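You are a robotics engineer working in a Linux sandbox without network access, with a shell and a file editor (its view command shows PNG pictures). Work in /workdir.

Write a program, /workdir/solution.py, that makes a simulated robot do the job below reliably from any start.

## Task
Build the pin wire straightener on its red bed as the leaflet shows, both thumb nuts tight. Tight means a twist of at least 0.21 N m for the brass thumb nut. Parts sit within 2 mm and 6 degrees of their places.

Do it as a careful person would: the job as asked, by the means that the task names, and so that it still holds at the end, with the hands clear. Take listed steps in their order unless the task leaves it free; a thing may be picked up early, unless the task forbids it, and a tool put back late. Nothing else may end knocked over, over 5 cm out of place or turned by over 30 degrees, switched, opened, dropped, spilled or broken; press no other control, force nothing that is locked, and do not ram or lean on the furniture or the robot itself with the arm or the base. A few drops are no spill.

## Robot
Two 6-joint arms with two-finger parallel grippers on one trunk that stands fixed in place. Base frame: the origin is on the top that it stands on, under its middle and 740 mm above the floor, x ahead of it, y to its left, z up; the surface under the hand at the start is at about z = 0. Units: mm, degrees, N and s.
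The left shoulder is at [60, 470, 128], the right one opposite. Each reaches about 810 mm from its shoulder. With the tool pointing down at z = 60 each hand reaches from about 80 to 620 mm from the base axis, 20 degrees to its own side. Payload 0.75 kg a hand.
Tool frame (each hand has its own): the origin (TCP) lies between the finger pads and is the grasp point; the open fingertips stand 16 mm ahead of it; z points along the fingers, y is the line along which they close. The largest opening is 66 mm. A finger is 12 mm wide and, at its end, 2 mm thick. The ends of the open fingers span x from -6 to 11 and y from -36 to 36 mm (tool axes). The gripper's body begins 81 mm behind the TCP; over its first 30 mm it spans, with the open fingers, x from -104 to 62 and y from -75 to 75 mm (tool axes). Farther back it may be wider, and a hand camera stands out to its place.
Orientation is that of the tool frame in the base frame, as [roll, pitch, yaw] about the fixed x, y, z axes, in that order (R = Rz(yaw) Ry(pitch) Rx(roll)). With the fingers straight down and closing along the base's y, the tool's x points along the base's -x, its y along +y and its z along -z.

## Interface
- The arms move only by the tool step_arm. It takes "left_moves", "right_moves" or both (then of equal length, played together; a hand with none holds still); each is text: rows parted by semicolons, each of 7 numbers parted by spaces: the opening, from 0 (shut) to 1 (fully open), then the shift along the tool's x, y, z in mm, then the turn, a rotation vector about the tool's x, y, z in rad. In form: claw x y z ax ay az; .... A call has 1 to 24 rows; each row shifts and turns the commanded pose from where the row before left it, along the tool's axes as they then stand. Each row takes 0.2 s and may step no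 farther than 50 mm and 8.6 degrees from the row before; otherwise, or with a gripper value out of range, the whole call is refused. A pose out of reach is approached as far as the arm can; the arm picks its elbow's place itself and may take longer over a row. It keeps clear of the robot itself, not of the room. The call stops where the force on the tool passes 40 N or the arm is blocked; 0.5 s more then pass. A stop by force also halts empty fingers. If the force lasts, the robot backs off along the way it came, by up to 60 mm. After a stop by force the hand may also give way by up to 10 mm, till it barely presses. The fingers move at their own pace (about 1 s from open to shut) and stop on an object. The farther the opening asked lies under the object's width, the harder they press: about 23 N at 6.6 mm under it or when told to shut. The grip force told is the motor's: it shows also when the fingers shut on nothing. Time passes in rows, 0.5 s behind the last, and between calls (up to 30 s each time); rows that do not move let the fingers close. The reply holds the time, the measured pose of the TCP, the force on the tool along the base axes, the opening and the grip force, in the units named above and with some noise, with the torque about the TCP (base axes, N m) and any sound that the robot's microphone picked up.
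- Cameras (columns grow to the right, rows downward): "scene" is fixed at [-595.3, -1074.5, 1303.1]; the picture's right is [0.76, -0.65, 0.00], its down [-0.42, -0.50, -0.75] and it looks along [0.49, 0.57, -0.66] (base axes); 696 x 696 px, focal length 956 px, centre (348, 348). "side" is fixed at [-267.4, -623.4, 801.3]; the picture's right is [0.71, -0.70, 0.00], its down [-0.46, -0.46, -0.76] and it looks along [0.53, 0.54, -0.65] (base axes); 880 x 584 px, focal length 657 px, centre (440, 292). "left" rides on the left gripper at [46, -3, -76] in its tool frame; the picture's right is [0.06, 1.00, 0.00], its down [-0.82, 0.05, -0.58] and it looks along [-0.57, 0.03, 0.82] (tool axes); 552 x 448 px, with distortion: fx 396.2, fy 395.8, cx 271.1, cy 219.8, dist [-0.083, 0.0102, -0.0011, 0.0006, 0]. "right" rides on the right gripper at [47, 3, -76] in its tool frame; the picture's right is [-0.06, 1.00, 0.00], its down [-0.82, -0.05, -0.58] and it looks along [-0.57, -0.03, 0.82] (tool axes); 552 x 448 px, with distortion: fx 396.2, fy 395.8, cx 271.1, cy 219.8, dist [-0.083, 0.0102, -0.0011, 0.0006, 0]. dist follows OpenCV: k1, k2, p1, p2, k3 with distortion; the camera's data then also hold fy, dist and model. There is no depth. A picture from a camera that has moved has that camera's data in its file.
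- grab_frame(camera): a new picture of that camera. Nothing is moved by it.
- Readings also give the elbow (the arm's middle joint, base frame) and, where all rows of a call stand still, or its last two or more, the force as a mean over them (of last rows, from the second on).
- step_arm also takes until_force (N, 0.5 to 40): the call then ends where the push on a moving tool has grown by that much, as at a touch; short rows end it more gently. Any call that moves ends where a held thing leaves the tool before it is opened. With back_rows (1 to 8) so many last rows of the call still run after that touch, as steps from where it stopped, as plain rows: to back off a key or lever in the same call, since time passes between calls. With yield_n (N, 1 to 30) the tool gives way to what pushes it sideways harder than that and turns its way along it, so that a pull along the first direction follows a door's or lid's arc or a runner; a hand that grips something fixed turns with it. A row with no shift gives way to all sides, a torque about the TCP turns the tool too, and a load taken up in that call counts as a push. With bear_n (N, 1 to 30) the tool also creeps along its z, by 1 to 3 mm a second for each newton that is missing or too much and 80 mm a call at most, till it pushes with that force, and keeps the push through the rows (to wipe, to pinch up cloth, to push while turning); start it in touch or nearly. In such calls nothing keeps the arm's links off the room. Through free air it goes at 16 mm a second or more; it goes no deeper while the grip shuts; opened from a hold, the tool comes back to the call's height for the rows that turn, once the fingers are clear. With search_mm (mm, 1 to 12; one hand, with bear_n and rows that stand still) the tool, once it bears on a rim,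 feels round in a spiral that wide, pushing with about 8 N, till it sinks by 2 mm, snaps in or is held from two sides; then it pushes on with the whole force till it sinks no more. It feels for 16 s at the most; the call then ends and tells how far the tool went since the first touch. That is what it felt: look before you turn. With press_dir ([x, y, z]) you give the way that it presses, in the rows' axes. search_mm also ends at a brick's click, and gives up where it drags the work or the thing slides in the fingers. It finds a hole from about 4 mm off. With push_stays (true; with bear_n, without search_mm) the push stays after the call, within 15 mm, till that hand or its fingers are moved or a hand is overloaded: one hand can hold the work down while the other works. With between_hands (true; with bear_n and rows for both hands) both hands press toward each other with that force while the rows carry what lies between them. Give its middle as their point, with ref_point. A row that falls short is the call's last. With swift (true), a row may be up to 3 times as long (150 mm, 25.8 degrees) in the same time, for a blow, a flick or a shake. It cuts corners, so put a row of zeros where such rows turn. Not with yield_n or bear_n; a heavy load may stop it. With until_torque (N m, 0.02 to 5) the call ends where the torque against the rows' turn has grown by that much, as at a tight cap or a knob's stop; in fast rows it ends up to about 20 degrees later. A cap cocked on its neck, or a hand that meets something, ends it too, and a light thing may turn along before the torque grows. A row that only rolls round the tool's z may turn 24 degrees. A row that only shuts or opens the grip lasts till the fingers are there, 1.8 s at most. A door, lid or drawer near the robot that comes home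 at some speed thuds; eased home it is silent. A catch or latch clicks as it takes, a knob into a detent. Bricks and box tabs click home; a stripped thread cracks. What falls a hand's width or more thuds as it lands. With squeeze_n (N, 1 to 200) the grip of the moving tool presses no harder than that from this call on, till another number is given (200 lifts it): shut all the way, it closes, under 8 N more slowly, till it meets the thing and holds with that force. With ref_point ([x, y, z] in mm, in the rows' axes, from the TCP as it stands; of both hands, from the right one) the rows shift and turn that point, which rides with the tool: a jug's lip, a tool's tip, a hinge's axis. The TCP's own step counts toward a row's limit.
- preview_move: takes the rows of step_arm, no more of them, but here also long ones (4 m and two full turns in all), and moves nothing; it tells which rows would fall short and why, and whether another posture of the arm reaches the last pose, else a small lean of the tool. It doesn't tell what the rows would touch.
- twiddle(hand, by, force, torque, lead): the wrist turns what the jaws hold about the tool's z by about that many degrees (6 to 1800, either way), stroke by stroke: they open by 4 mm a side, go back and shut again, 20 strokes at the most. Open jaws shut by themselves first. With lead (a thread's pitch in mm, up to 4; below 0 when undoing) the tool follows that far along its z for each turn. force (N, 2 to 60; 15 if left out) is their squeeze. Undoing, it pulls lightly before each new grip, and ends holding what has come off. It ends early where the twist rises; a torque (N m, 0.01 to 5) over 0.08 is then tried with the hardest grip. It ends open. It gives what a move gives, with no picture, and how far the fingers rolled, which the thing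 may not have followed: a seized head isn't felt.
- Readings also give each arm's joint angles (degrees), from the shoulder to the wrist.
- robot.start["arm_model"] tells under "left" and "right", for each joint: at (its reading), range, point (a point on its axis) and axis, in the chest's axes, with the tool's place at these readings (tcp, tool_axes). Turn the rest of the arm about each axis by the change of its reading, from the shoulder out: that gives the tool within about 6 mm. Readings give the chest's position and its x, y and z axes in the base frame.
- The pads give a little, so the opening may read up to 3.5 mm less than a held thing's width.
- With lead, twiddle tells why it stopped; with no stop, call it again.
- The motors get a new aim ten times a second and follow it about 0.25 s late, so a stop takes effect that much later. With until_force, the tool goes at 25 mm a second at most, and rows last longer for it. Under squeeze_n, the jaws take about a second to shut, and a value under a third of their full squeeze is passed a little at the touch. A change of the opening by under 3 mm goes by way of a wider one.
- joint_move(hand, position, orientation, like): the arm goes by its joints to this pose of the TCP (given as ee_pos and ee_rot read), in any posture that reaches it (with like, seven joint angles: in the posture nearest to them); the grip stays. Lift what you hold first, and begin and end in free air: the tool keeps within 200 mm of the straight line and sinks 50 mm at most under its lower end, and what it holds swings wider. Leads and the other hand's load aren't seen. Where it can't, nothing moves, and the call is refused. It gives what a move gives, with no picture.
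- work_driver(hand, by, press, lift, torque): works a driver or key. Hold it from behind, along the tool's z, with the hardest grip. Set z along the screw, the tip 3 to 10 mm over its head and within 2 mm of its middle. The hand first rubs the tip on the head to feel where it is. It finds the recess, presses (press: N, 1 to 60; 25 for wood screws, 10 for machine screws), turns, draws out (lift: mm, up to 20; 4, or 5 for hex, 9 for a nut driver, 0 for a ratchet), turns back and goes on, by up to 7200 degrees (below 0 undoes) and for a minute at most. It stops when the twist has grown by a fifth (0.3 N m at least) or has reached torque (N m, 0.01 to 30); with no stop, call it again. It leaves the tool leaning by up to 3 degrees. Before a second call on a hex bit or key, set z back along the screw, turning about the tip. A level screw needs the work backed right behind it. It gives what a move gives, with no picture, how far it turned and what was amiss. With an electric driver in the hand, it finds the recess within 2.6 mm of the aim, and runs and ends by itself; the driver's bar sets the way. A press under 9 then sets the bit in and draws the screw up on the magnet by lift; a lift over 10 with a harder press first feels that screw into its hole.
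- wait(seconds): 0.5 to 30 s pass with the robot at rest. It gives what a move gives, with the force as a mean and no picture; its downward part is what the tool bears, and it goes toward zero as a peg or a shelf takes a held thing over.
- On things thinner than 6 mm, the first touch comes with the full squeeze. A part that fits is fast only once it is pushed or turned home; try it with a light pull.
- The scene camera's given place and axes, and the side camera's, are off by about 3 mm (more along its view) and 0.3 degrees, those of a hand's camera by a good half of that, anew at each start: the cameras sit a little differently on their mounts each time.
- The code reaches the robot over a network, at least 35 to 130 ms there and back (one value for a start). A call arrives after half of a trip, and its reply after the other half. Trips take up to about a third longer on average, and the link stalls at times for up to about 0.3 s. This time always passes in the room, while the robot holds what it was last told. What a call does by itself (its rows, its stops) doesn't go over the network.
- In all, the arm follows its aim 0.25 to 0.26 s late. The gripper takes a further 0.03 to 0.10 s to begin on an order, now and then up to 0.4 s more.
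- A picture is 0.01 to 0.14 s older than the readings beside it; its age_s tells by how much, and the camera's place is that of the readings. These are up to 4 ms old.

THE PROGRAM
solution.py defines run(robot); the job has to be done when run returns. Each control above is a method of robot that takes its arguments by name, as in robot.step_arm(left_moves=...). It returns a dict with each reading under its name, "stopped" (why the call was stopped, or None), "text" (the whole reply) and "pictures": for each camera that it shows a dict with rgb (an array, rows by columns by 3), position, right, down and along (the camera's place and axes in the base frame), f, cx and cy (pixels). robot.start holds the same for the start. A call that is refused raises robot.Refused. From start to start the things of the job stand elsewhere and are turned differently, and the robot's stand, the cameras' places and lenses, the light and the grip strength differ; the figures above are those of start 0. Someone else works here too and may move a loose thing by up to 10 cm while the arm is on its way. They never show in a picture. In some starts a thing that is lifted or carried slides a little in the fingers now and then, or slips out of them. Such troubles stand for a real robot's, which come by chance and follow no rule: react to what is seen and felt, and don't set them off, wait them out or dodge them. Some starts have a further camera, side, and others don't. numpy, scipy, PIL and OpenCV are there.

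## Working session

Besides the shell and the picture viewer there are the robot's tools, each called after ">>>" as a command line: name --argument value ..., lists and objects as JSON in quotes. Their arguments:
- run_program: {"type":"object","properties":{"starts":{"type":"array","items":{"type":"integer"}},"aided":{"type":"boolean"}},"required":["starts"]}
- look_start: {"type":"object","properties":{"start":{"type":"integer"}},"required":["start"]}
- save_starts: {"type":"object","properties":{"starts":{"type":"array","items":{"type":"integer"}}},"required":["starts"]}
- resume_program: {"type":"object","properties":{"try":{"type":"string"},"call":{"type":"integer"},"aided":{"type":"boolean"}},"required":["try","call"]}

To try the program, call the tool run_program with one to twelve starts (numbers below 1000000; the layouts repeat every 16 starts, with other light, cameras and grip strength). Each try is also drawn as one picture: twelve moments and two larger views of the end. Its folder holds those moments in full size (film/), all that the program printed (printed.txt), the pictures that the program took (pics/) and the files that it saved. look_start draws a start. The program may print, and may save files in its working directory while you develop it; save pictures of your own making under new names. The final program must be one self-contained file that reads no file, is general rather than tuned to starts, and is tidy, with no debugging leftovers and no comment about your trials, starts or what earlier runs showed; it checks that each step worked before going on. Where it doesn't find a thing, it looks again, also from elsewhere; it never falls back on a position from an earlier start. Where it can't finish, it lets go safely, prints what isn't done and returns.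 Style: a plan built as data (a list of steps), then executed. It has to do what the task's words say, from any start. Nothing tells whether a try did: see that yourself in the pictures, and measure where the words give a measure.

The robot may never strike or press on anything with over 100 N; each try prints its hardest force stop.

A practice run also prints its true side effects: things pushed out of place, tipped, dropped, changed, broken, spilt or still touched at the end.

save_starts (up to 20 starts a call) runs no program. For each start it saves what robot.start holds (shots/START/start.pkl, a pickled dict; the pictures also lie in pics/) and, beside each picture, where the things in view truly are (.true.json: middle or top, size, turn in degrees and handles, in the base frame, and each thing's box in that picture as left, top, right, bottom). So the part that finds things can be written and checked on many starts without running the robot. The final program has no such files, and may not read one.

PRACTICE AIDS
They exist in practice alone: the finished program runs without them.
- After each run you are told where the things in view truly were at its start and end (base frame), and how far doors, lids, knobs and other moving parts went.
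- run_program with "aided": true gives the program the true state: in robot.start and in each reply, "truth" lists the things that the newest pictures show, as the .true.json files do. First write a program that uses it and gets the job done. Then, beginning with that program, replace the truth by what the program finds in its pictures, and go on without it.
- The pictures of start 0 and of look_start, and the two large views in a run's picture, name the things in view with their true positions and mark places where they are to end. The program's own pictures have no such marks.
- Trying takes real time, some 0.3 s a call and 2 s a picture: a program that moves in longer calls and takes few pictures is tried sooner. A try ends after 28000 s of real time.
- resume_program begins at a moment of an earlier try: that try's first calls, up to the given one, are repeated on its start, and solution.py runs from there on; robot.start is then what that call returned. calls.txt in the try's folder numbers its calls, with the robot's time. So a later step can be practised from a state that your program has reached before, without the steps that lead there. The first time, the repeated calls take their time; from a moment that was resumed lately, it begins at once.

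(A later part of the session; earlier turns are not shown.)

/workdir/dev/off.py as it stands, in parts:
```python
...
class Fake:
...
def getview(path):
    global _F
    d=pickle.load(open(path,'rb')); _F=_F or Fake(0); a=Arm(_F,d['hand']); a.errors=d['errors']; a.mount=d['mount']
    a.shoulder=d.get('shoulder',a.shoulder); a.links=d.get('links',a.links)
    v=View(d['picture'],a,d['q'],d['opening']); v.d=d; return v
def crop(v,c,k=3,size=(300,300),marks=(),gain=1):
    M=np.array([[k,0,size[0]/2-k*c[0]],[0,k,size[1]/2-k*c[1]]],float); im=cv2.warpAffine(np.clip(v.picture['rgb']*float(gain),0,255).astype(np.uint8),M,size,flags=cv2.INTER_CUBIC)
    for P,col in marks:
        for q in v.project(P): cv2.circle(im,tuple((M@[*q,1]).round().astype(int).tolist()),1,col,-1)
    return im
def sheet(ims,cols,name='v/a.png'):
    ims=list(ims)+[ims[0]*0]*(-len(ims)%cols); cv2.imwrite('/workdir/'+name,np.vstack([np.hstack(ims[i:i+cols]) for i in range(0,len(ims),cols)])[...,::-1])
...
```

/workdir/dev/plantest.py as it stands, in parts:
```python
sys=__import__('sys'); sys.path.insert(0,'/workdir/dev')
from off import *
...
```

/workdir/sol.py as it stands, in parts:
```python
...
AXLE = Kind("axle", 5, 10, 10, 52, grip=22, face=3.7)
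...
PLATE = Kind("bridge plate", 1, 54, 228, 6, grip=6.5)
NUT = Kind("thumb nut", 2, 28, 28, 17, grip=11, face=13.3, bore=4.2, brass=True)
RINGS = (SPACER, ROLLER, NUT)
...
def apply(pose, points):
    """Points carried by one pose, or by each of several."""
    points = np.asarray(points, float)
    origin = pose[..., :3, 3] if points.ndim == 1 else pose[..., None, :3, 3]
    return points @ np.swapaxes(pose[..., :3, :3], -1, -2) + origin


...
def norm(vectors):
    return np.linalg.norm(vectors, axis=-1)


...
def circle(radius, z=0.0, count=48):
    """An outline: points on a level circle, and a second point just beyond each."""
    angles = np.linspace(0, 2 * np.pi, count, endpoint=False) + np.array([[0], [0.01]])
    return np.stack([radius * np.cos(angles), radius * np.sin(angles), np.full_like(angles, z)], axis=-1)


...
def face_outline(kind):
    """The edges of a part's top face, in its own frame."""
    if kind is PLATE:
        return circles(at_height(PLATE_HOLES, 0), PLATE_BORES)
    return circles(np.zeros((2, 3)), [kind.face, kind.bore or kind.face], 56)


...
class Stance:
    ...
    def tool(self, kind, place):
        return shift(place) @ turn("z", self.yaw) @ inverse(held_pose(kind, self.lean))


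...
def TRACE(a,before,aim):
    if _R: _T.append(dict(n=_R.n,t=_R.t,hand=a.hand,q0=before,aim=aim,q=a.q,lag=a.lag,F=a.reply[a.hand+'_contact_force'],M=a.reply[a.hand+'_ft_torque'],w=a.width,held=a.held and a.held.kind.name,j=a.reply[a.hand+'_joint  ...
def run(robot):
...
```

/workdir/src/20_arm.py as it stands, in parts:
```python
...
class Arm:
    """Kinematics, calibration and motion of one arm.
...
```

>>> run_program --starts '[16,17,19,20,25,31,7,8]' --aided true

```text
start 16: the program ran to its end; ended at 860 s after 773 calls; force stops 0; side effects: none; picture: runs/011_start16/film.png
truly, at the start (base frame, mm): roller axle middle [330.0, 374.0, 34.0], turned -90.0 degrees; brass spacer middle [195.0, 316.0, 5.0], turned -106.0 degrees; grooved roller middle [185.0, -158.0, 9.0], turned -65.0 degrees; roller axle middle [330.0, 332.0, 34.0], turned -90.0 degrees; brass spacer middle [183.0, 76.0, 5.0], turned -138.0 degrees; grooved roller middle [421.0, -298.0, 9.0], turned 11.0 degrees; roller axle middle [330.0, 290.0, 34.0], turned -90.0 degrees; brass spacer middle [80.0, 233.0, 5.0], turned -74.0 degrees; grooved roller middle [98.0, -321.0, 9.0], turned 170.0 degrees; roller axle middle [330.0, 248.0, 34.0], turned -90.0 degrees; brass spacer middle [271.0, 338.0, 5.0], turned 104.0 degrees; grooved roller middle [218.0, -348.0, 9.0], turned -75.0 degrees; roller axle middle [330.0, 206.0, 34.0], turned -90.0 degrees; brass spacer middle [345.0, 60.0, 5.0], turned -140.0 degrees; grooved roller middle [110.0, -16.0, 9.0], turned 1.0 degrees; black bridge plate middle [350.0, -280.0, 21.0], turned -90.0 degrees
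truly, at the end (base frame, mm): roller axle middle [298.0, 66.0, 32.0], turned -127.0 degrees; brass spacer middle [263.0, 38.0, 25.0], turned -120.0 degrees; grooved roller middle [263.0, -18.0, 38.0], turned -125.0 degrees; roller axle middle [263.0, 38.0, 32.0], turned -127.0 degrees; brass spacer middle [263.0, -18.0, 25.0], turned -129.0 degrees; grooved roller middle [263.0, 39.0, 38.0], turned -56.0 degrees; roller axle middle [298.0, 10.0, 32.0], turned -121.0 degrees; brass spacer middle [298.0, 10.0, 25.0], turned -52.0 degrees; grooved roller middle [109.0, -392.0, 9.0], turned 169.0 degrees; roller axle middle [263.0, -18.0, 32.0], turned -113.0 degrees; brass spacer middle [298.0, 66.0, 25.0], turned 82.0 degrees; grooved roller middle [298.0, -46.0, 38.0], turned -5.0 degrees; roller axle middle [298.0, -46.0, 32.0], turned -101.0 degrees; brass spacer middle [298.0, -46.0, 25.0], turned -28.0 degrees; grooved roller middle [298.0, 9.0, 38.0], turned 53.0 degrees; black bridge plate middle [350.0, -280.0, 21.0], turned -90.0 degrees
trouble 14 no arm can take it there

start 17: the program ran to its end; ended at 1552 s after 1008 calls; force stops 0; side effects: none; picture: runs/011_start17/film.png
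truly, at the start (base frame, mm): roller axle middle [330.0, 324.0, 34.0], turned -90.0 degrees; brass spacer middle [271.0, 144.0, 5.0], turned -109.0 degrees; grooved roller middle [101.0, -238.0, 9.0], turned 156.0 degrees; roller axle middle [330.0, 282.0, 34.0], turned -90.0 degrees; brass spacer middle [422.0, 221.0, 5.0], turned -99.0 degrees; grooved roller middle [378.0, -128.0, 9.0], turned -108.0 degrees; roller axle middle [330.0, 240.0, 34.0], turned -90.0 degrees; brass spacer middle [521.0, 268.0, 5.0], turned 171.0 degrees; grooved roller middle [156.0, -25.0, 9.0], turned -124.0 degrees; roller axle middle [330.0, 198.0, 34.0], turned -90.0 degrees; brass spacer middle [192.0, 63.0, 5.0], turned 156.0 degrees; grooved roller middle [207.0, -452.0, 9.0], turned 40.0 degrees; roller axle middle [330.0, 156.0, 34.0], turned -90.0 degrees; brass spacer middle [217.0, 170.0, 5.0], turned -12.0 degrees; grooved roller middle [163.0, -156.0, 9.0], turned 146.0 degrees; black bridge plate middle [350.0, -330.0, 21.0], turned -90.0 degrees
truly, at the end (base frame, mm): roller axle middle [297.0, 16.0, 32.0], turned -122.0 degrees; brass spacer middle [263.0, -68.0, 25.0], turned -161.0 degrees; grooved roller middle [263.0, -11.0, 38.0], turned 66.0 degrees; roller axle middle [263.0, -12.0, 32.0], turned -124.0 degrees; brass spacer middle [263.0, -12.0, 25.0], turned -128.0 degrees; grooved roller middle [298.0, -39.0, 38.0], turned 178.0 degrees; roller axle middle [298.0, -40.0, 32.0], turned -101.0 degrees; brass spacer middle [298.0, 16.0, 25.0], turned 128.0 degrees; grooved roller middle [263.0, -68.0, 38.0], turned 171.0 degrees; roller axle middle [263.0, -68.0, 32.0], turned -89.0 degrees; brass spacer middle [297.0, -96.0, 25.0], turned 141.0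 degrees; grooved roller middle [298.0, -95.0, 38.0], turned 138.0 degrees; roller axle middle [298.0, -96.0, 32.0], turned -146.0 degrees; brass spacer middle [298.0, -40.0, 25.0], turned 27.0 degrees; grooved roller middle [297.0, 16.0, 38.0], turned 135.0 degrees; black bridge plate middle [280.0, -39.0, 51.0], turned -90.0 degrees

start 19: the program crashed; ended at 3 s after 3 calls; force stops 0; side effects: none; picture: runs/011_start19/film.png
truly, at the start (base frame, mm): roller axle middle [380.0, 324.0, 34.0], turned -90.0 degrees; brass spacer middle [410.0, -46.0, 5.0], turned 67.0 degrees; grooved roller middle [247.0, -90.0, 9.0], turned 65.0 degrees; roller axle middle [380.0, 282.0, 34.0], turned -90.0 degrees; brass spacer middle [323.0, 200.0, 5.0], turned -126.0 degrees; grooved roller middle [129.0, -172.0, 9.0], turned -170.0 degrees; roller axle middle [380.0, 240.0, 34.0], turned -90.0 degrees; brass spacer middle [238.0, 303.0, 5.0], turned 29.0 degrees; grooved roller middle [421.0, -102.0, 9.0], turned 57.0 degrees; roller axle middle [380.0, 198.0, 34.0], turned -90.0 degrees; brass spacer middle [263.0, 53.0, 5.0], turned -25.0 degrees; grooved roller middle [541.0, -357.0, 9.0], turned -178.0 degrees; roller axle middle [380.0, 156.0, 34.0], turned -90.0 degrees; brass spacer middle [103.0, 225.0, 5.0], turned -165.0 degrees; grooved roller middle [62.0, -295.0, 9.0], turned -96.0 degrees; black bridge plate middle [400.0, -330.0, 21.0], turned -90.0 degrees
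truly, at the end (base frame, mm): roller axle middle [380.0, 324.0, 34.0], turned -90.0 degrees; brass spacer middle [410.0, -46.0, 5.0], turned 67.0 degrees; grooved roller middle [247.0, -90.0, 9.0], turned 65.0 degrees; roller axle middle [380.0, 282.0, 34.0], turned -90.0 degrees; brass spacer middle [323.0, 200.0, 5.0], turned -126.0 degrees; grooved roller middle [129.0, -172.0, 9.0], turned -170.0 degrees; roller axle middle [380.0, 240.0, 34.0], turned -90.0 degrees; brass spacer middle [238.0, 303.0, 5.0], turned 29.0 degrees; grooved roller middle [421.0, -102.0, 9.0], turned 57.0 degrees; roller axle middle [380.0, 198.0, 34.0], turned -90.0 degrees; brass spacer middle [263.0, 53.0, 5.0], turned -25.0 degrees; grooved roller middle [541.0, -357.0, 9.0], turned -178.0 degrees; roller axle middle [380.0, 156.0, 34.0], turned -90.0 degrees; brass spacer middle [103.0, 225.0, 5.0], turned -165.0 degrees; grooved roller middle [62.0, -295.0, 9.0], turned -96.0 degrees; black bridge plate middle [400.0, -330.0, 21.0], turned -90.0 degrees
Traceback (most recent call last):
  File "solution.py", line 1408, in run
    b.find_bed(); b.calibrate_arms(); b.survey(); checkpoint(b,'survey')
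                  ~~~~~~~~~~~~~~~~^^
  File "solution.py", line 1056, in calibrate_arms
    view = self.look_from(arm, pose)
  File "solution.py", line 1018, in look_from
    self.travel(arm, pose)
    ~~~~~~~~~~~^^^^^^^^^^^
  File "solution.py", line 969, in travel
    self.swing(arm, pose)
    ~~~~~~~~~~^^^^^^^^^^^
  File "solution.py", line 988, in swing
    path = np.vstack([np.linspace(a, b, 2 + int(np.abs(b - a).max() / 2)) for a, b in zip(corners, corners[1:])])
ValueError: need at least one array to concatenate

start 20: the program crashed; ended at 2 s after 3 calls; force stops 0; side effects: none; picture: runs/011_start20/film.png
truly, at the start (base frame, mm): roller axle middle [380.0, 374.0, 34.0], turned -90.0 degrees; brass spacer middle [262.0, 135.0, 5.0], turned 112.0 degrees; grooved roller middle [336.0, -408.0, 9.0], turned -85.0 degrees; roller axle middle [380.0, 332.0, 34.0], turned -90.0 degrees; brass spacer middle [115.0, 186.0, 5.0], turned -49.0 degrees; grooved roller middle [241.0, -200.0, 9.0], turned -64.0 degrees; roller axle middle [380.0, 290.0, 34.0], turned -90.0 degrees; brass spacer middle [226.0, 221.0, 5.0], turned -137.0 degrees; grooved roller middle [112.0, -79.0, 9.0], turned -153.0 degrees; roller axle middle [380.0, 248.0, 34.0], turned -90.0 degrees; brass spacer middle [337.0, 230.0, 5.0], turned 16.0 degrees; grooved roller middle [249.0, 25.0, 9.0], turned 130.0 degrees; roller axle middle [380.0, 206.0, 34.0], turned -90.0 degrees; brass spacer middle [306.0, 291.0, 5.0], turned -134.0 degrees; grooved roller middle [314.0, -173.0, 9.0], turned 2.0 degrees; black bridge plate middle [400.0, -280.0, 21.0], turned -90.0 degrees
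truly, at the end (base frame, mm): roller axle middle [380.0, 374.0, 34.0], turned -90.0 degrees; brass spacer middle [262.0, 135.0, 5.0], turned 112.0 degrees; grooved roller middle [336.0, -408.0, 9.0], turned -85.0 degrees; roller axle middle [380.0, 332.0, 34.0], turned -90.0 degrees; brass spacer middle [115.0, 186.0, 5.0], turned -49.0 degrees; grooved roller middle [241.0, -200.0, 9.0], turned -64.0 degrees; roller axle middle [380.0, 290.0, 34.0], turned -90.0 degrees; brass spacer middle [226.0, 221.0, 5.0], turned -137.0 degrees; grooved roller middle [112.0, -79.0, 9.0], turned -153.0 degrees; roller axle middle [380.0, 248.0, 34.0], turned -90.0 degrees; brass spacer middle [337.0, 230.0, 5.0], turned 16.0 degrees; grooved roller middle [249.0, 25.0, 9.0], turned 130.0 degrees; roller axle middle [380.0, 206.0, 34.0], turned -90.0 degrees; brass spacer middle [306.0, 291.0, 5.0], turned -134.0 degrees; grooved roller middle [314.0, -173.0, 9.0], turned 2.0 degrees; black bridge plate middle [400.0, -280.0, 21.0], turned -90.0 degrees
Traceback (most recent call last):
  File "solution.py", line 1408, in run
    b.find_bed(); b.calibrate_arms(); b.survey(); checkpoint(b,'survey')
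                  ~~~~~~~~~~~~~~~~^^
  File "solution.py", line 1056, in calibrate_arms
    view = self.look_from(arm, pose)
  File "solution.py", line 1018, in look_from
    self.travel(arm, pose)
    ~~~~~~~~~~~^^^^^^^^^^^
  File "solution.py", line 969, in travel
    self.swing(arm, pose)
    ~~~~~~~~~~^^^^^^^^^^^
  File "solution.py", line 988, in swing
    path = np.vstack([np.linspace(a, b, 2 + int(np.abs(b - a).max() / 2)) for a, b in zip(corners, corners[1:])])
ValueError: need at least one array to concatenate

start 25: the program ran to its end; ended at 564 s after 564 calls; force stops 0; side effects: wire spacer is still touched; picture: runs/011_start25/film.png
truly, at the start (base frame, mm): roller axle middle [380.0, 374.0, 34.0], turned -90.0 degrees; brass spacer middle [412.0, -33.0, 5.0], turned -149.0 degrees; grooved roller middle [206.0, -248.0, 9.0], turned 68.0 degrees; roller axle middle [380.0, 332.0, 34.0], turned -90.0 degrees; brass spacer middle [199.0, 289.0, 5.0], turned -108.0 degrees; grooved roller middle [239.0, -433.0, 9.0], turned 133.0 degrees; roller axle middle [380.0, 290.0, 34.0], turned -90.0 degrees; brass spacer middle [415.0, 66.0, 5.0], turned -134.0 degrees; grooved roller middle [196.0, -162.0, 9.0], turned -74.0 degrees; roller axle middle [380.0, 248.0, 34.0], turned -90.0 degrees; brass spacer middle [247.0, 310.0, 5.0], turned -43.0 degrees; grooved roller middle [288.0, -151.0, 9.0], turned -151.0 degrees; roller axle middle [380.0, 206.0, 34.0], turned -90.0 degrees; brass spacer middle [162.0, 43.0, 5.0], turned -118.0 degrees; grooved roller middle [264.0, 21.0, 9.0], turned -54.0 degrees; black bridge plate middle [400.0, -280.0, 21.0], turned -90.0 degrees
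truly, at the end (base frame, mm): roller axle middle [348.0, 66.0, 32.0], turned -127.0 degrees; brass spacer middle [347.0, -46.0, 25.0], turned -117.0 degrees; grooved roller middle [206.0, -248.0, 9.0], turned 68.0 degrees; roller axle middle [312.0, 38.0, 32.0], turned -126.0 degrees; brass spacer middle [199.0, 289.0, 5.0], turned -108.0 degrees; grooved roller middle [239.0, -433.0, 9.0], turned 133.0 degrees; roller axle middle [348.0, 10.0, 32.0], turned -125.0 degrees; brass spacer middle [312.0, -18.0, 25.0], turned -158.0 degrees; grooved roller middle [196.0, -162.0, 9.0], turned -74.0 degrees; roller axle middle [312.0, -18.0, 32.0], turned -126.0 degrees; brass spacer middle [247.0, 310.0, 5.0], turned -43.0 degrees; grooved roller middle [288.0, -151.0, 9.0], turned -151.0 degrees; roller axle middle [347.0, -46.0, 32.0], turned -135.0 degrees; brass spacer middle [351.0, 14.0, 71.0], turned -105.0 degrees; grooved roller middle [264.0, 21.0, 9.0], turned -54.0 degrees; black bridge plate middle [400.0, -280.0, 21.0], turned -90.0 degrees
trouble 7 the spacer does not find its way in

start 31: the program ran to its end; ended at 342 s after 294 calls; force stops 0; side effects: none; picture: runs/011_start31/film.png
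truly, at the start (base frame, mm): roller axle middle [380.0, 374.0, 34.0], turned -90.0 degrees; brass spacer middle [225.0, 58.0, 5.0], turned -146.0 degrees; grooved roller middle [121.0, 1.0, 9.0], turned 15.0 degrees; roller axle middle [380.0, 332.0, 34.0], turned -90.0 degrees; brass spacer middle [238.0, 430.0, 5.0], turned -53.0 degrees; grooved roller middle [257.0, -293.0, 9.0], turned 80.0 degrees; roller axle middle [380.0, 290.0, 34.0], turned -90.0 degrees; brass spacer middle [392.0, 157.0, 5.0], turned 172.0 degrees; grooved roller middle [443.0, -37.0, 9.0], turned 32.0 degrees; roller axle middle [380.0, 248.0, 34.0], turned -90.0 degrees; brass spacer middle [423.0, 206.0, 5.0], turned -65.0 degrees; grooved roller middle [224.0, -12.0, 9.0], turned -50.0 degrees; roller axle middle [380.0, 206.0, 34.0], turned -90.0 degrees; brass spacer middle [274.0, 250.0, 5.0], turned -173.0 degrees; grooved roller middle [534.0, -251.0, 9.0], turned 117.0 degrees; black bridge plate middle [400.0, -280.0, 21.0], turned -90.0 degrees
truly, at the end (base frame, mm): roller axle middle [380.0, 374.0, 34.0], turned -89.0 degrees; brass spacer middle [225.0, 58.0, 5.0], turned -146.0 degrees; grooved roller middle [121.0, 1.0, 9.0], turned 15.0 degrees; roller axle middle [313.0, 38.0, 32.0], turned -128.0 degrees; brass spacer middle [238.0, 430.0, 5.0], turned -53.0 degrees; grooved roller middle [257.0, -293.0, 9.0], turned 80.0 degrees; roller axle middle [347.0, 10.0, 32.0], turned -128.0 degrees; brass spacer middle [392.0, 157.0, 5.0], turned 172.0 degrees; grooved roller middle [443.0, -37.0, 9.0], turned 32.0 degrees; roller axle middle [312.0, -18.0, 32.0], turned -127.0 degrees; brass spacer middle [423.0, 206.0, 5.0], turned -65.0 degrees; grooved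 roller middle [224.0, -12.0, 9.0], turned -50.0 degrees; roller axle middle [347.0, -46.0, 32.0], turned -127.0 degrees; brass spacer middle [274.0, 250.0, 5.0], turned -173.0 degrees; grooved roller middle [534.0, -251.0, 9.0], turned 117.0 degrees; black bridge plate middle [400.0, -280.0, 21.0], turned -90.0 degrees
trouble 4 the fingers did not close on the axle

start 7: the program ran to its end; ended at 926 s after 928 calls; force stops 0; side effects: none; picture: runs/011_start7/film.png
truly, at the start (base frame, mm): roller axle middle [330.0, 324.0, 34.0], turned -90.0 degrees; brass spacer middle [398.0, 63.0, 5.0], turned -50.0 degrees; grooved roller middle [412.0, -36.0, 9.0], turned -88.0 degrees; roller axle middle [330.0, 282.0, 34.0], turned -90.0 degrees; brass spacer middle [107.0, 208.0, 5.0], turned -130.0 degrees; grooved roller middle [33.0, -98.0, 9.0], turned 163.0 degrees; roller axle middle [330.0, 240.0, 34.0], turned -90.0 degrees; brass spacer middle [171.0, -104.0, 5.0], turned 59.0 degrees; grooved roller middle [235.0, -273.0, 9.0], turned 117.0 degrees; roller axle middle [330.0, 198.0, 34.0], turned -90.0 degrees; brass spacer middle [272.0, 385.0, 5.0], turned -5.0 degrees; grooved roller middle [389.0, -108.0, 9.0], turned -36.0 degrees; roller axle middle [330.0, 156.0, 34.0], turned -90.0 degrees; brass spacer middle [187.0, -156.0, 5.0], turned -29.0 degrees; grooved roller middle [193.0, -402.0, 9.0], turned -137.0 degrees; black bridge plate middle [350.0, -330.0, 21.0], turned -90.0 degrees
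truly, at the end (base frame, mm): roller axle middle [297.0, 16.0, 32.0], turned -119.0 degrees; brass spacer middle [298.0, -40.0, 25.0], turned -65.0 degrees; grooved roller middle [262.0, -68.0, 38.0], turned -125.0 degrees; roller axle middle [262.0, -12.0, 32.0], turned -121.0 degrees; brass spacer middle [263.0, -12.0, 25.0], turned -122.0 degrees; grooved roller middle [262.0, -12.0, 38.0], turned 89.0 degrees; roller axle middle [298.0, -40.0, 32.0], turned -132.0 degrees; brass spacer middle [263.0, -68.0, 25.0], turned 45.0 degrees; grooved roller middle [297.0, -96.0, 38.0], turned 178.0 degrees; roller axle middle [262.0, -68.0, 32.0], turned -134.0 degrees; brass spacer middle [297.0, 16.0, 25.0], turned -42.0 degrees; grooved roller middle [298.0, -40.0, 38.0], turned -78.0 degrees; roller axle middle [297.0, -96.0, 32.0], turned -133.0 degrees; brass spacer middle [298.0, -96.0, 25.0], turned -37.0 degrees; grooved roller middle [193.0, -402.0, 9.0], turned -137.0 degrees; black bridge plate middle [350.0, -330.0, 21.0], turned -90.0 degrees
trouble 14 gave up

start 8: the program ran to its end; ended at 419 s after 328 calls; force stops 0; side effects: none; picture: runs/011_start8/film.png
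truly, at the start (base frame, mm): roller axle middle [330.0, 324.0, 34.0], turned -90.0 degrees; brass spacer middle [221.0, 92.0, 5.0], turned 177.0 degrees; grooved roller middle [83.0, -337.0, 9.0], turned 152.0 degrees; roller axle middle [330.0, 282.0, 34.0], turned -90.0 degrees; brass spacer middle [205.0, 52.0, 5.0], turned 16.0 degrees; grooved roller middle [190.0, -50.0, 9.0], turned -134.0 degrees; roller axle middle [330.0, 240.0, 34.0], turned -90.0 degrees; brass spacer middle [225.0, 136.0, 5.0], turned -127.0 degrees; grooved roller middle [270.0, -199.0, 9.0], turned -88.0 degrees; roller axle middle [330.0, 198.0, 34.0], turned -90.0 degrees; brass spacer middle [90.0, -117.0, 5.0], turned 168.0 degrees; grooved roller middle [172.0, -371.0, 9.0], turned 86.0 degrees; roller axle middle [330.0, 156.0, 34.0], turned -90.0 degrees; brass spacer middle [144.0, 5.0, 5.0], turned -29.0 degrees; grooved roller middle [359.0, -161.0, 9.0], turned -68.0 degrees; black bridge plate middle [350.0, -330.0, 21.0], turned -90.0 degrees
truly, at the end (base frame, mm): roller axle middle [330.0, 323.0, 34.0], turned -90.0 degrees; brass spacer middle [221.0, 92.0, 5.0], turned 177.0 degrees; grooved roller middle [83.0, -337.0, 9.0], turned 152.0 degrees; roller axle middle [262.0, -12.0, 32.0], turned -120.0 degrees; brass spacer middle [205.0, 52.0, 5.0], turned 16.0 degrees; grooved roller middle [190.0, -50.0, 9.0], turned -134.0 degrees; roller axle middle [298.0, -40.0, 32.0], turned -98.0 degrees; brass spacer middle [225.0, 136.0, 5.0], turned -127.0 degrees; grooved roller middle [270.0, -199.0, 9.0], turned -88.0 degrees; roller axle middle [263.0, -68.0, 32.0], turned -89.0 degrees; brass spacer middle [90.0, -117.0, 5.0], turned 168.0 degrees; grooved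 roller middle [172.0, -371.0, 9.0], turned 86.0 degrees; roller axle middle [298.0, -96.0, 32.0], turned -142.0 degrees; brass spacer middle [144.0, 5.0, 5.0], turned -29.0 degrees; grooved roller middle [359.0, -161.0, 9.0], turned -68.0 degrees; black bridge plate middle [350.0, -330.0, 21.0], turned -90.0 degrees
trouble 4 the fingers did not close on the axle
```

```bash
cd /workdir; sed -n '/STEP bridge/,$p' runs/011_start17/out.txt | grep -v swing | cut -c1-330 | awk '!/sink/ || NR>14' | head -90
```

```text
[865 934] STEP bridge plate at (0, 0) [ 352.85 -330.6    24.  ] [('right', 0, 180, 5.6), ('right', 0, 180, 7.8)]
[868 938]   sight bridge plate [ 352.85 -330.6    24.  ] [ 353.06 -329.48   23.72] 0.87
[869 940]    centre 2.28 1.87 1.7
[870 941]    centre 0.82 0.4 1.1
[876 946]   grip 53.9 33.2 [-0.2   0.73  1.33]
[878 947]   in hand 0.85
[884 954]   in hand [ 0.11 -0.43  0.11] [-0.05 -0.    0.05] 0.2
[884 954]   width 53.9
[885 956]    centre 4.9 0.79 -5.9
[886 957]    centre 1.95 3.13 -6.3
[887 957]    centre 0.09 4.34 -6.1
[888 958]    centre 2.77 0.96 -5.6
[889 959]    centre 0.35 -0.58 -3.9
[891 960]    sink [ 0.3  -0.06  7.11] [0.5, 1.4, -3.7]
[892 961]    sink [ 0.07 -0.27  6.21] [1.4, 0.8, -4.5]
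[893 962]    sink [ 0.27 -0.35  4.01] [0.4, 0.7, -3.5]
[894 963]    sink [ 0.13 -0.11 -0.59] [0.7, 1.1, -5.2]
[894 963]    sink [ 0.13 -0.11 13.41] [0.7, 1.1, -5.2]
[895 964]    sink [ 0.38 -0.32 10.1 ] [0.0, 0.6, -3.0]
[896 964]    sink [0.48 0.13 5.39] [-0.1, 0.7, -3.2]
[897 965]    sink [ 0.41 -0.05  0.38] [0.1, 0.9, 1.7]
[903 970] STEP thumb nut at (0, -98) [ 225.63 -108.36   17.  ] [('right', 0, 0, 12.2), ('right', 0, 60, 4.7)]
[906 976]   sight thumb nut [ 225.4  -109.12   17.  ] [ 225.69 -108.98   17.  ] 0.85
[907 978]    centre 3.75 -5.87 1.5
[908 979]    centre 0.62 -2.32 -0.2
[908 979]    sink [-0.36 -0.5  12.68] [1.6, 2.8, -0.2]
[909 980]    sink [0.36 0.36 9.59] [0.0, 1.1, 2.0]
[910 980]    sink [0.1  0.85 2.5 ] [0.0, 0.1, 1.5]
[911 981]    sink [-0.05 -0.32 -1.04] [0.4, 0.0, 1.7]
[915 984]   grip 27.0 33.2 [ 0.45 -1.14  2.07]
[917 985]   in hand 0.93
[923 992]   in hand [ 0.05 -0.05 -0.  ] [-0.  0. -0.] 0.91
[923 992]   width 27.0
[924 994]    centre 5.56 -3.03 10.7
[925 995]    centre 2.06 -3.25 -2.4
[926 996]    centre 0.81 -1.19 -3.1
[927 997]    centre 1.4 0.74 -1.3
[928 997]    centre 1.17 0.73 0.3
[929 998]    centre 1.42 -0.93 -0.4
[930 999]    centre 1.41 0.17 -1.0
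[931 1000]    centre 1.02 0.49 -1.1
[934 1001]    sink [-0.1   1.98 12.38] [-1.4, -0.4, 0.7]
[935 1002]    sink [-0.32 -0.07  9.98] [0.3, -0.9, 0.4]
[936 1003]    sink [ 0.57 -0.22  7.67] [0.9, 0.9, 1.3]
[937 1004]    sink [ 0.25 -0.31  4.78] [0.9, 1.1, -0.1]
[938 1005]    sink [ 0.13 -0.46  2.48] [0.8, 1.6, 2.2]
[939 1006]    sink [ 0.11 -0.39  2.47] [0.3, -2.6, 4.4]
[940 1006]    sink [ 0.11 -0.49  2.47] [-2.1, -3.2, 9.6]
[941 1007]    sink [ 0.11 -0.49  2.47] [-1.8, -3.5, 14.7]
[942 1008]    sink [ 0.11 -0.49  2.37] [-2.6, -5.7, 17.8]
[945 1093]     > twiddle {'hand': 'right', 'by': 1800, 'force': 15, 'torque': 0.35, 'lead': 1.25} :: time: 1093.2
[945 1093]   twiddle [ 279.14 -135.22   51.35] ['time: 1093.2', 'fingers rolled: 960.0', 'strokes: 6']
[948 1162]     > twiddle {'hand': 'right', 'by': 1800, 'force': 15, 'torque': 0.35, 'lead': 1.25} :: time: 1161.5
[948 1162]   twiddle [ 280.01 -137.87   51.89] ['time: 1161.5', 'fingers rolled: 731.0', 'strokes: 6']
[951 1212]     > twiddle {'hand': 'right', 'by': 1800, 'force': 15, 'torque': 0.35, 'lead': 1.25} :: the twist at the wrist rose to the torque asked for
[951 1212]   twiddle [ 282.42 -139.75   51.41] ['time: 1212.3', 'fingers rolled: 513.0', 'strokes: 5', 'stopped: the twist at the wrist rose to the torque asked for']
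[957 1218] STEP thumb nut at (0, 98) [380.96  -6.84  17.  ] [('left', 0, 300, 12.0), ('left', 0, 300, 4.7)]
[961 1227]   sight thumb nut [381.16  -6.54  17.  ] [381.14  -6.44  17.  ] 0.95
[962 1229]    centre 2.64 0.53 -0.3
[963 1230]    centre 0.87 -0.7 -0.3
[963 1230]    sink [-0.8   0.35 14.3 ] [3.3, -4.5, -0.3]
[964 1230]    sink [ 1.29 -0.94 12.21] [1.0, -1.5, -0.1]
[965 1231]    sink [ 1.48 -0.64  9.61] [0.6, -0.3, 1.2]
[966 1232]    sink [0.68 0.46 3.85] [1.1, 1.3, 1.5]
[967 1233]    sink [ 0.45  0.73 -1.82] [1.4, -1.6, 1.1]
[971 1236]   grip 26.4 32.5 [1.11 0.59 4.84]
[973 1237]   in hand 0.91
[979 1243]   in hand [ 0.   -0.01  0.  ] [0. 0. 0.] 0.91
[979 1243]   width 26.4
[980 1245]    centre 2.17 3.11 -0.6
[981 1245]    centre 1.83 -0.21 0.1
[982 1246]    centre 0.59 -1.01 0.0
[984 1247]    sink [-0.38 -0.42 11.09] [2.1, -3.7, -0.9]
[985 1248]    sink [-0.28 -0.38  9.5 ] [0.5, -3.5, -0.5]
[986 1249]    sink [-0.55 -0.59  9.  ] [0.6, -2.1, 1.8]
[987 1250]    sink [-0.1  -0.44  8.12] [-1.5, 1.7, 2.4]
[988 1250]    sink [-0.   -0.23  7.92] [-1.4, 1.2, 3.0]
[989 1251]    sink [-0.08  0.6   4.58] [-0.5, 1.0, -0.7]
[990 1252]    sink [-0.22  0.36  2.72] [0.1, 0.6, 9.6]
[993 1316]     > twiddle {'hand': 'left', 'by': 1800, 'force': 15, 'torque': 0.35, 'lead': 1.25} :: time: 1316.2
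[993 1316]   twiddle [280.6   58.82  56.68] ['time: 1316.2', 'fingers rolled: 870.0', 'strokes: 6']
[996 1385]     > twiddle {'hand': 'left', 'by': 1800, 'force': 15, 'torque': 0.35, 'lead': 1.25} :: time: 1384.8
[996 1385]   twiddle [277.79  61.75  56.27] ['time: 1384.8', 'fingers rolled: 550.0', 'strokes: 4']
[999 1460]     > twiddle {'hand': 'left', 'by': 1800, 'force': 15, 'torque': 0.35, 'lead': 1.25} :: time: 1460.2
[999 1460]   twiddle [281.16  60.06  56.52] ['time: 1460.2', 'fingers rolled: 321.0', 'strokes: 4']
[1002 1546]     > twiddle {'hand': 'left', 'by': 1800, 'force': 15, 'torque': 0.35, 'lead': 1.25} :: the twist at the wrist rose to the torque asked for
[1002 1546]   twiddle [290.76  52.15  54.4 ] ['time: 1546.2', 'fingers rolled: 583.0', 'strokes: 6', 'stopped: the twist at the wrist rose to the torque asked for']
```

```bash
cd /workdir; cat > dev/show.py <<'E'
import sys; sys.path.insert(0,'/workdir/dev'); from off import *
# show.py run from to [tags] [cols] [zoom]
run,a,b=sys.argv[1],int(sys.argv[2]),int(sys.argv[3]); tags=sys.argv[4].split(',') if len(sys.argv)>4 and sys.argv[4]!='-' else None
cols=int(sys.argv[5]) if len(sys.argv)>5 else 5; zoom=float(sys.argv[6]) if len(sys.argv)>6 else 1.0
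ims=[]
for f in sorted(glob.glob(f'/workdir/runs/{run}/view_*')):
    n=int(f.split('/')[-1][5:9]); tag=f.split('/')[-1][10:-4]
    if not a<=n<=b or (tags and not any(tag.startswith(t) for t in tags)): continue
    v=getview(f); d=v.d; P=d['part'] if 'part' in d else v.tool@d['held'] if 'held' in d else None
    kind=next((k for k in(AXLE,PLATE)+RINGS if k.name in tag),NUT)
    pts=face_outline(kind)[0][::4] if kind is not AXLE else np.vstack([circle(3.7,0,12)[0],circle(4.9,-50.5,12)[0]])
    im=crop(v,[276,min(224,150/zoom)],zoom,(300,300),[(apply(P,pts),(0,255,0))] if P is not None else [],gain=1.25)
    cv2.putText(im,f'{n} {tag}',(3,14),0,0.5,(255,255,0),1); ims.append(im)
sheet(ims,cols)
E
python3 dev/show.py 011_start17 865 1010 look,hover,down,done,twid 5 0.8
```

```text
(no output)
```

View /workdir/v/a.png

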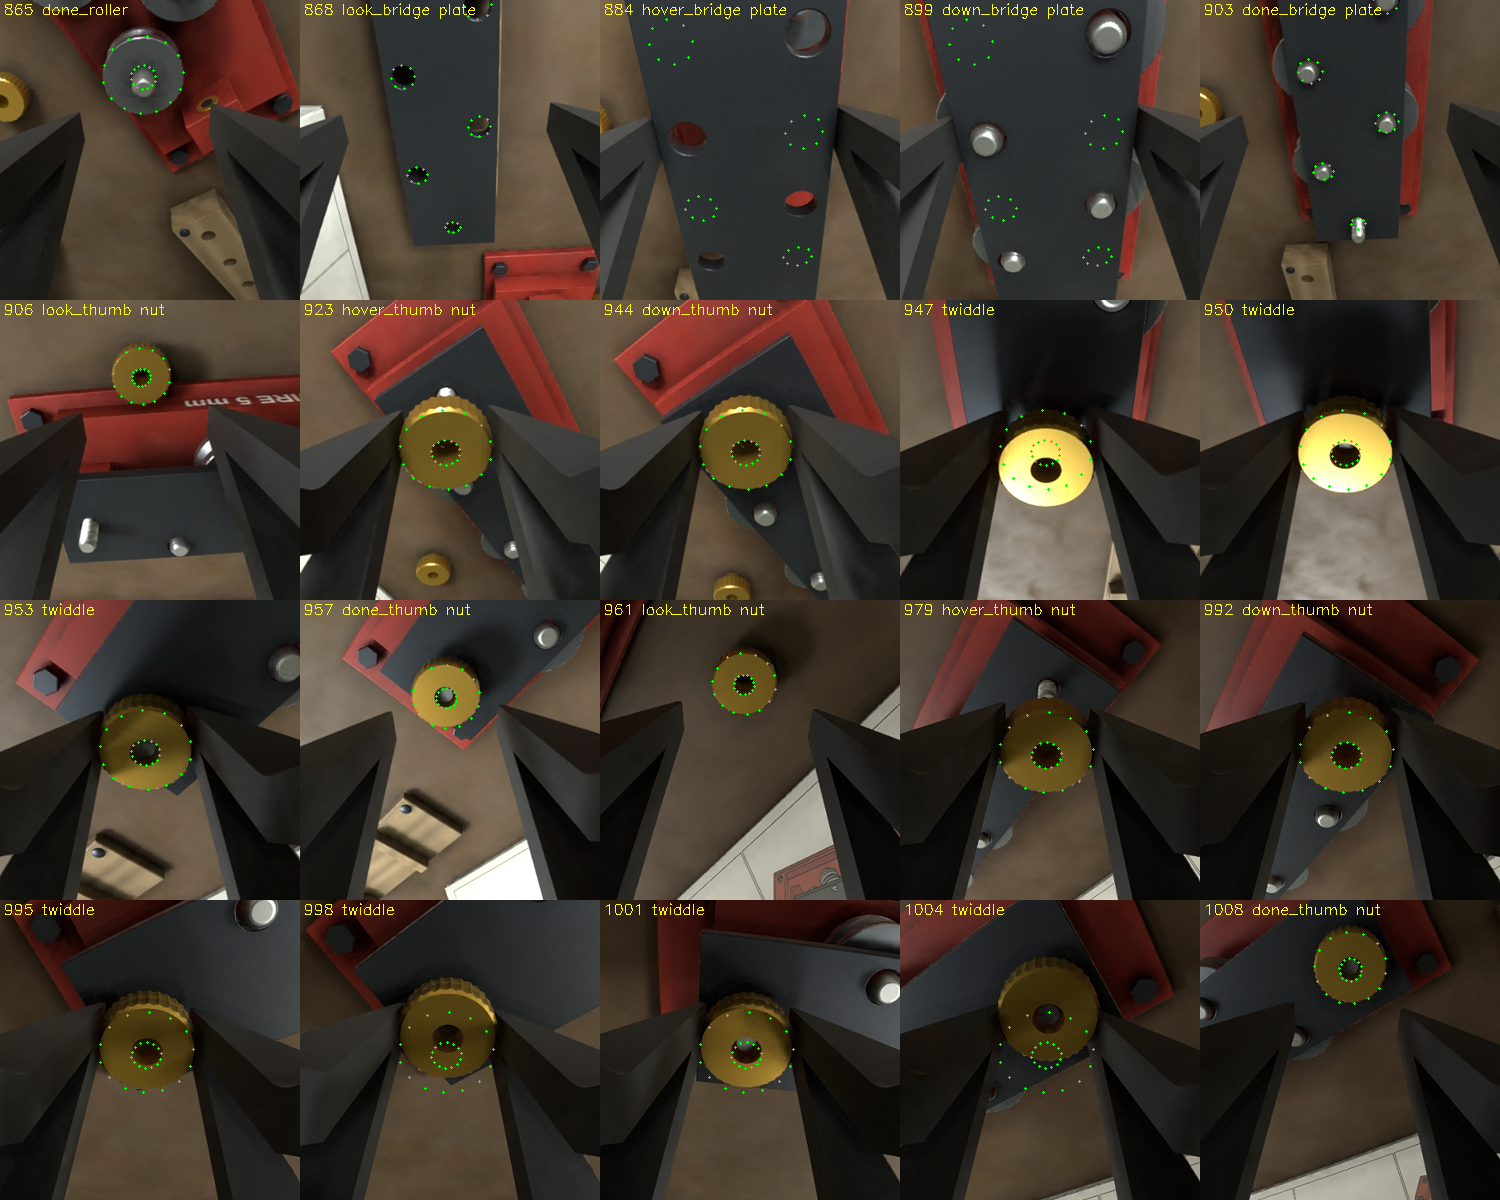

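```bash
cd /workdir; for k in 31 8; do tail -14 runs/011_start$k/out.txt | cut -c1-150 | grep -v -e 'sink' ; done; echo; grep -n -e TROUBLE -e STALL -e JAM runs/011_*/out.txt | cut -c9-110; echo; grep -e 'in hand \[' runs/011_*/out.txt | awk '{gsub(/[\[\]]/," "); if ($6*$6+$7*$7>0.5 || $12<0.6) print}' | cut -c9-130
```

```text
[279 326] STEP axle at (17.5, 56) [378.43 374.85  60.  ] [('left', 0, 345, 4.7), ('left', 0, 307, 5.2)]
[279 326]   swing left [381.33 374.07 109.5 ] 0 0.0 25.0
[282 330]   sight axle [378.43 374.85  60.  ] [377.43 388.85  60.  ]
[283 332]    centre 2.27 3.16 1.6
[284 333]    centre 1.33 -0.54 1.4
[285 334]    centre 1.18 -1.34 -0.4
[292 339]   grip 0.0 24.0 [ -0.08   0.44 -19.35]
[294 342] TROUBLE the fingers did not close on the axle
[314 404] STEP axle at (17.5, 56) [329.04 326.97  60.  ] [('left', 0, -29, 4.6), ('left', 0, 292, 6.2)]
[314 404]   swing left [331.64 325.47 109.5 ] 0 0.0 25.0
[317 408]   sight axle [329.04 326.97  60.  ] [331.84 341.17  60.  ]
[318 410]    centre 1.18 2.08 1.5
[319 410]    centre 1.1 0.12 0.2
[326 416]   grip 0.0 18.3 [  1.17  -1.33 -20.43]
[328 419] TROUBLE the fingers did not close on the axle

_start16/out.txt:255:[334 420]   STALL -1.96
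_start16/out.txt:567:[770 857] TROUBLE the roller is not where it was
_start17/out.txt:160:[201 298]   STALL -1.59
_start17/out.txt:239:[311 394]   STALL -1.02
_start17/out.txt:531:[726 799] TROUBLE the roller slipped out
_start25/out.txt:179:[223 269]   STALL -2.34
_start25/out.txt:367:[484 505]   STALL 0.38
_start25/out.txt:378:[498 515]   STALL 0.54
_start25/out.txt:389:[513 526]   STALL 0.42
_start25/out.txt:404:[531 539]   STALL 0.68
_start25/out.txt:416:[545 549]   STALL 0.58
_start25/out.txt:427:[560 560]   STALL 0.56
_start25/out.txt:428:[564 564] TROUBLE the spacer does not find its way in
_start31/out.txt:224:[294 342] TROUBLE the fingers did not close on the axle
_start7/out.txt:578:[779 781] TROUBLE the fingers did not close on the roller
_start7/out.txt:618:[826 822] TROUBLE the fingers did not close on the roller
_start7/out.txt:660:[878 882] TROUBLE the fingers did not close on the roller
_start7/out.txt:700:[925 923] TROUBLE the fingers did not close on the roller
_start8/out.txt:245:[328 419] TROUBLE the fingers did not close on the axle

_start17/out.txt: 726 799    in hand  0.75 0.23 0.     -0.  0. -0.  0.11
_start17/out.txt: 884 954    in hand   0.11 -0.43  0.11   -0.05 -0.    0.05  0.2
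_start25/out.txt: 471 494    in hand  -0.53  0.1   0.     -0.  0.  0.  0.24
_start25/out.txt: 490 509    in hand  -0.06  0.6  -0.     -0.  0.  0.  0.33
_start25/out.txt: 504 519    in hand  -0.07  0.71  0.      0. -0. -0.  0.36
_start25/out.txt: 519 530    in hand  -0.04  0.67  0.     -0. -0.  0.  0.31
_start25/out.txt: 536 543    in hand  -0.12  0.28  0.      0. -0. -0.  0.34
_start25/out.txt: 551 553    in hand  -0.32  0.52 -0.      0.  0. -0.  0.36
```

>>> save_starts --starts '[19,20]'

```text
shots/19: start.pkl, pics/000_scene.true.json, pics/000_right.true.json, pics/000_left.true.json, pics/000_side.true.json
shots/20: start.pkl, pics/000_scene.true.json, pics/000_right.true.json, pics/000_left.true.json, pics/000_side.true.json
```

```bash
cd /workdir; cat > /tmp/a.py <<'E'
import sys; sys.path.insert(0,'/workdir/dev'); from off import *
for k in(19,20,3):
    R=Fake(k)
    for h in('left','right'):
        a=Arm(R,h); print(k,h,a.q,a.links,a.shoulder,R.start[h+'_ee_pos'],R.start[h+'_joint angles'],a.biases)
ims=[]
def add(f,zoom=1.0,c=(276,150)):
    f=glob.glob('runs/'+f+'*')[0]; v=getview(f); d=v.d; P=d['part'] if 'part' in d else v.tool@d['held']
    kind=next((k for k in(AXLE,PLATE)+RINGS if k.name in f),NUT)
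    im=crop(v,c,zoom,(300,300),[(apply(P,face_outline(kind)[0][::4]),(0,255,0))],gain=1.25); cv2.putText(im,f[9:-4].replace('/view',''),(3,14),0,0.45,(255,255,0),1); ims.append(im)
    t=min((t for t in d['truth'] if kind.name in t['name']),key=lambda t:norm(t['centre']-P[:3,3])); print(f[9:],t['centre'],t['tilt'],apply(P,[0,0,-kind.height/2]),v.opening)
add('011_start31/view_0282',1);add('011_start8/view_0317',1)
for n in sorted(glob.glob('runs/011_start25/view_04[5-7]*'))[-6:]: add(n[5:],1.5)
for n in sorted(glob.glob('runs/011_start7/view_07[67]*'))[-2:]: add(n[5:],1)
for n in sorted(glob.glob('runs/011_start17/view_07[12]*'))[-5:]: add(n[5:],1)
sheet(ims,5)
E
python3 /tmp/a.py; grep -A14 -n 'STEP roller' runs/011_start7/out.txt | tail -17 | cut -c1-150
```

```text
19 left [-49.05   9.1   66.71   0.02 104.97 -48.94] [305.92 299.99 199.72] [ 60.  469.9 128.1] [280.2, 216.1, 305.2] [49.0, -2.2, 0.0, 77.7, 0.0, 105.2, 48.9] [array([ 0.39, -0.28, -1.17])]
19 right [63.76   nan   nan   nan   nan   nan] [305.9  299.95 199.72] [  60.  -470.1  128.1] [288.7, -4.4, 236.1] [63.9, 48.1, 0.0, 11.5, 0.1, 121.2, 63.6] [array([ 0.43, -0.47,  0.92])]
20 left [-10.46  -3.25  83.84  -0.05 100.22 -10.37] [305.91 299.98 199.72] [ 59.9 469.8 127.8] [330.7, 419.3, 283.3] [10.5, -14.5, 0.0, 95.0, 0.1, 100.4, 10.4] [array([ 0.39,  0.25, -0.74])]
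20 right [63.69   nan   nan   nan   nan   nan] [305.92 299.97 199.73] [  59.9 -470.2  127.8] [288.9, -5.3, 236.2] [63.8, 47.0, 0.0, 13.6, 0.1, 120.4, 63.5] [array([0.8 , 0.26, 0.45])]
3 left [-23.33   8.68  79.99   0.05  92.22 -23.12] [305.93 299.98 199.73] [ 60. 470. 128.] [375.1, 334.1, 238.4] [23.4, -2.5, 0.0, 91.0, -0.1, 92.4, 23.1] [array([-0.11,  0.27, -0.72])]
3 right [ 62.86  45.52  26.09   0.08 109.33  62.68] [305.89 300.03 199.73] [  60. -470.  128.] [287.6, -26.0, 236.9] [62.9, 34.0, 0.0, 38.0, 0.1, 109.0, 62.6] [array([0.1 , 0.8 , 0.34])]
start31/view_0282_look_axle.pkl [380.0, 374.0, 34.0] 0 [377.43 388.85  34.  ] 21.3
start8/view_0317_look_axle.pkl [330.0, 324.0, 34.0] 0 [331.84 341.17  34.  ] 21.9
start25/view_0455_look_spacer.pkl [162.0, 43.0, 5.0] 0 [160.7   46.95   4.5 ] 30.7
start25/view_0461_open_spacer.pkl [162.0, 43.0, 5.0] 0 [160.7   46.95   4.5 ] 30.7
start25/view_0465_shut_spacer.pkl [165.0, 44.0, 5.0] 0 [160.03  47.06   4.5 ] 17.5
start25/view_0468_lift_spacer.pkl [162.0, 42.0, 53.0] 0 [156.42  44.89  52.96] 17.5
start25/view_0471_hover_spacer.pkl [354.0, 9.0, 84.0] 1 [348.74  11.89  84.36] 17.5
start25/view_0478_aim_spacer.pkl [352.0, 12.0, 63.0] 0 [346.91  14.89  63.97] 17.5
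start7/view_0775_open_roller.pkl [193.0, -402.0, 9.0] 0 [ 205.38 -403.18    9.  ] 48.3
start17/view_0716_open_roller.pkl [163.0, -156.0, 9.0] 0 [ 165.82 -156.95    9.  ] 48.2
start17/view_0720_shut_roller.pkl [160.0, -156.0, 9.0] 0 [ 163.19 -156.53    9.  ] 34.3
start17/view_0723_lift_roller.pkl [163.0, -156.0, 9.0] 0 [ 164.34 -155.23   57.37] 0.3
start17/view_0726_hover_roller.pkl [262.0, -12.0, 32.0] 0 [266.04 -12.56  74.98] 0.3
start17/view_0729_look_roller.pkl [101.0, -238.0, 9.0] 0 [ 105.09 -239.1     9.  ] 48.5
636-[849 858]    sink [ 3.59 -2.45 37.45] [-0.3, -0.9, 1.8]
--
662:[881 885] STEP roller at (17.5, 56) [ 204.51 -403.08   18.  ] [('right', 10, 150, 8.8), ('right', 10, 52, 7.6)]
663-[881 885]   swing right [ 212.7  -407.81   73.15] 0 0.0 20.1
664-[884 890]   sight roller [ 205.18 -403.22   18.  ] [ 205.23 -403.28   18.  ] 0.8
665-[885 891]    centre 1.63 18.3 1.5
666-[886 892]    centre 1.38 17.39 1.8
667-[887 892]    centre 1.45 17.29 1.9
668-[888 893]    centre 0.86 16.58 1.7
669-[889 894]    sink [ 4.89 -2.56 36.27] [1.1, 0.2, 1.4]
670-[890 895]    sink [ 4.64 -2.67 35.93] [1.3, -0.4, 1.2]
671-[891 896]    sink [ 4.64 -2.67 35.93] [-0.2, 0.3, 1.4]
672-[892 896]    sink [ 4.54 -2.67 35.83] [0.0, 0.2, 0.8]
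673-[893 897]    sink [ 4.65 -2.67 35.63] [-0.8, 0.3, 1.9]
674-[894 898]    sink [ 4.54 -2.67 35.63] [-1.1, -0.1, 0.5]
675-[895 898]    sink [ 4.55 -2.67 35.53] [0.0, -0.4, 1.9]
676-[896 899]    sink [ 4.45 -2.68 35.54] [-0.3, -0.9, 1.3]
```

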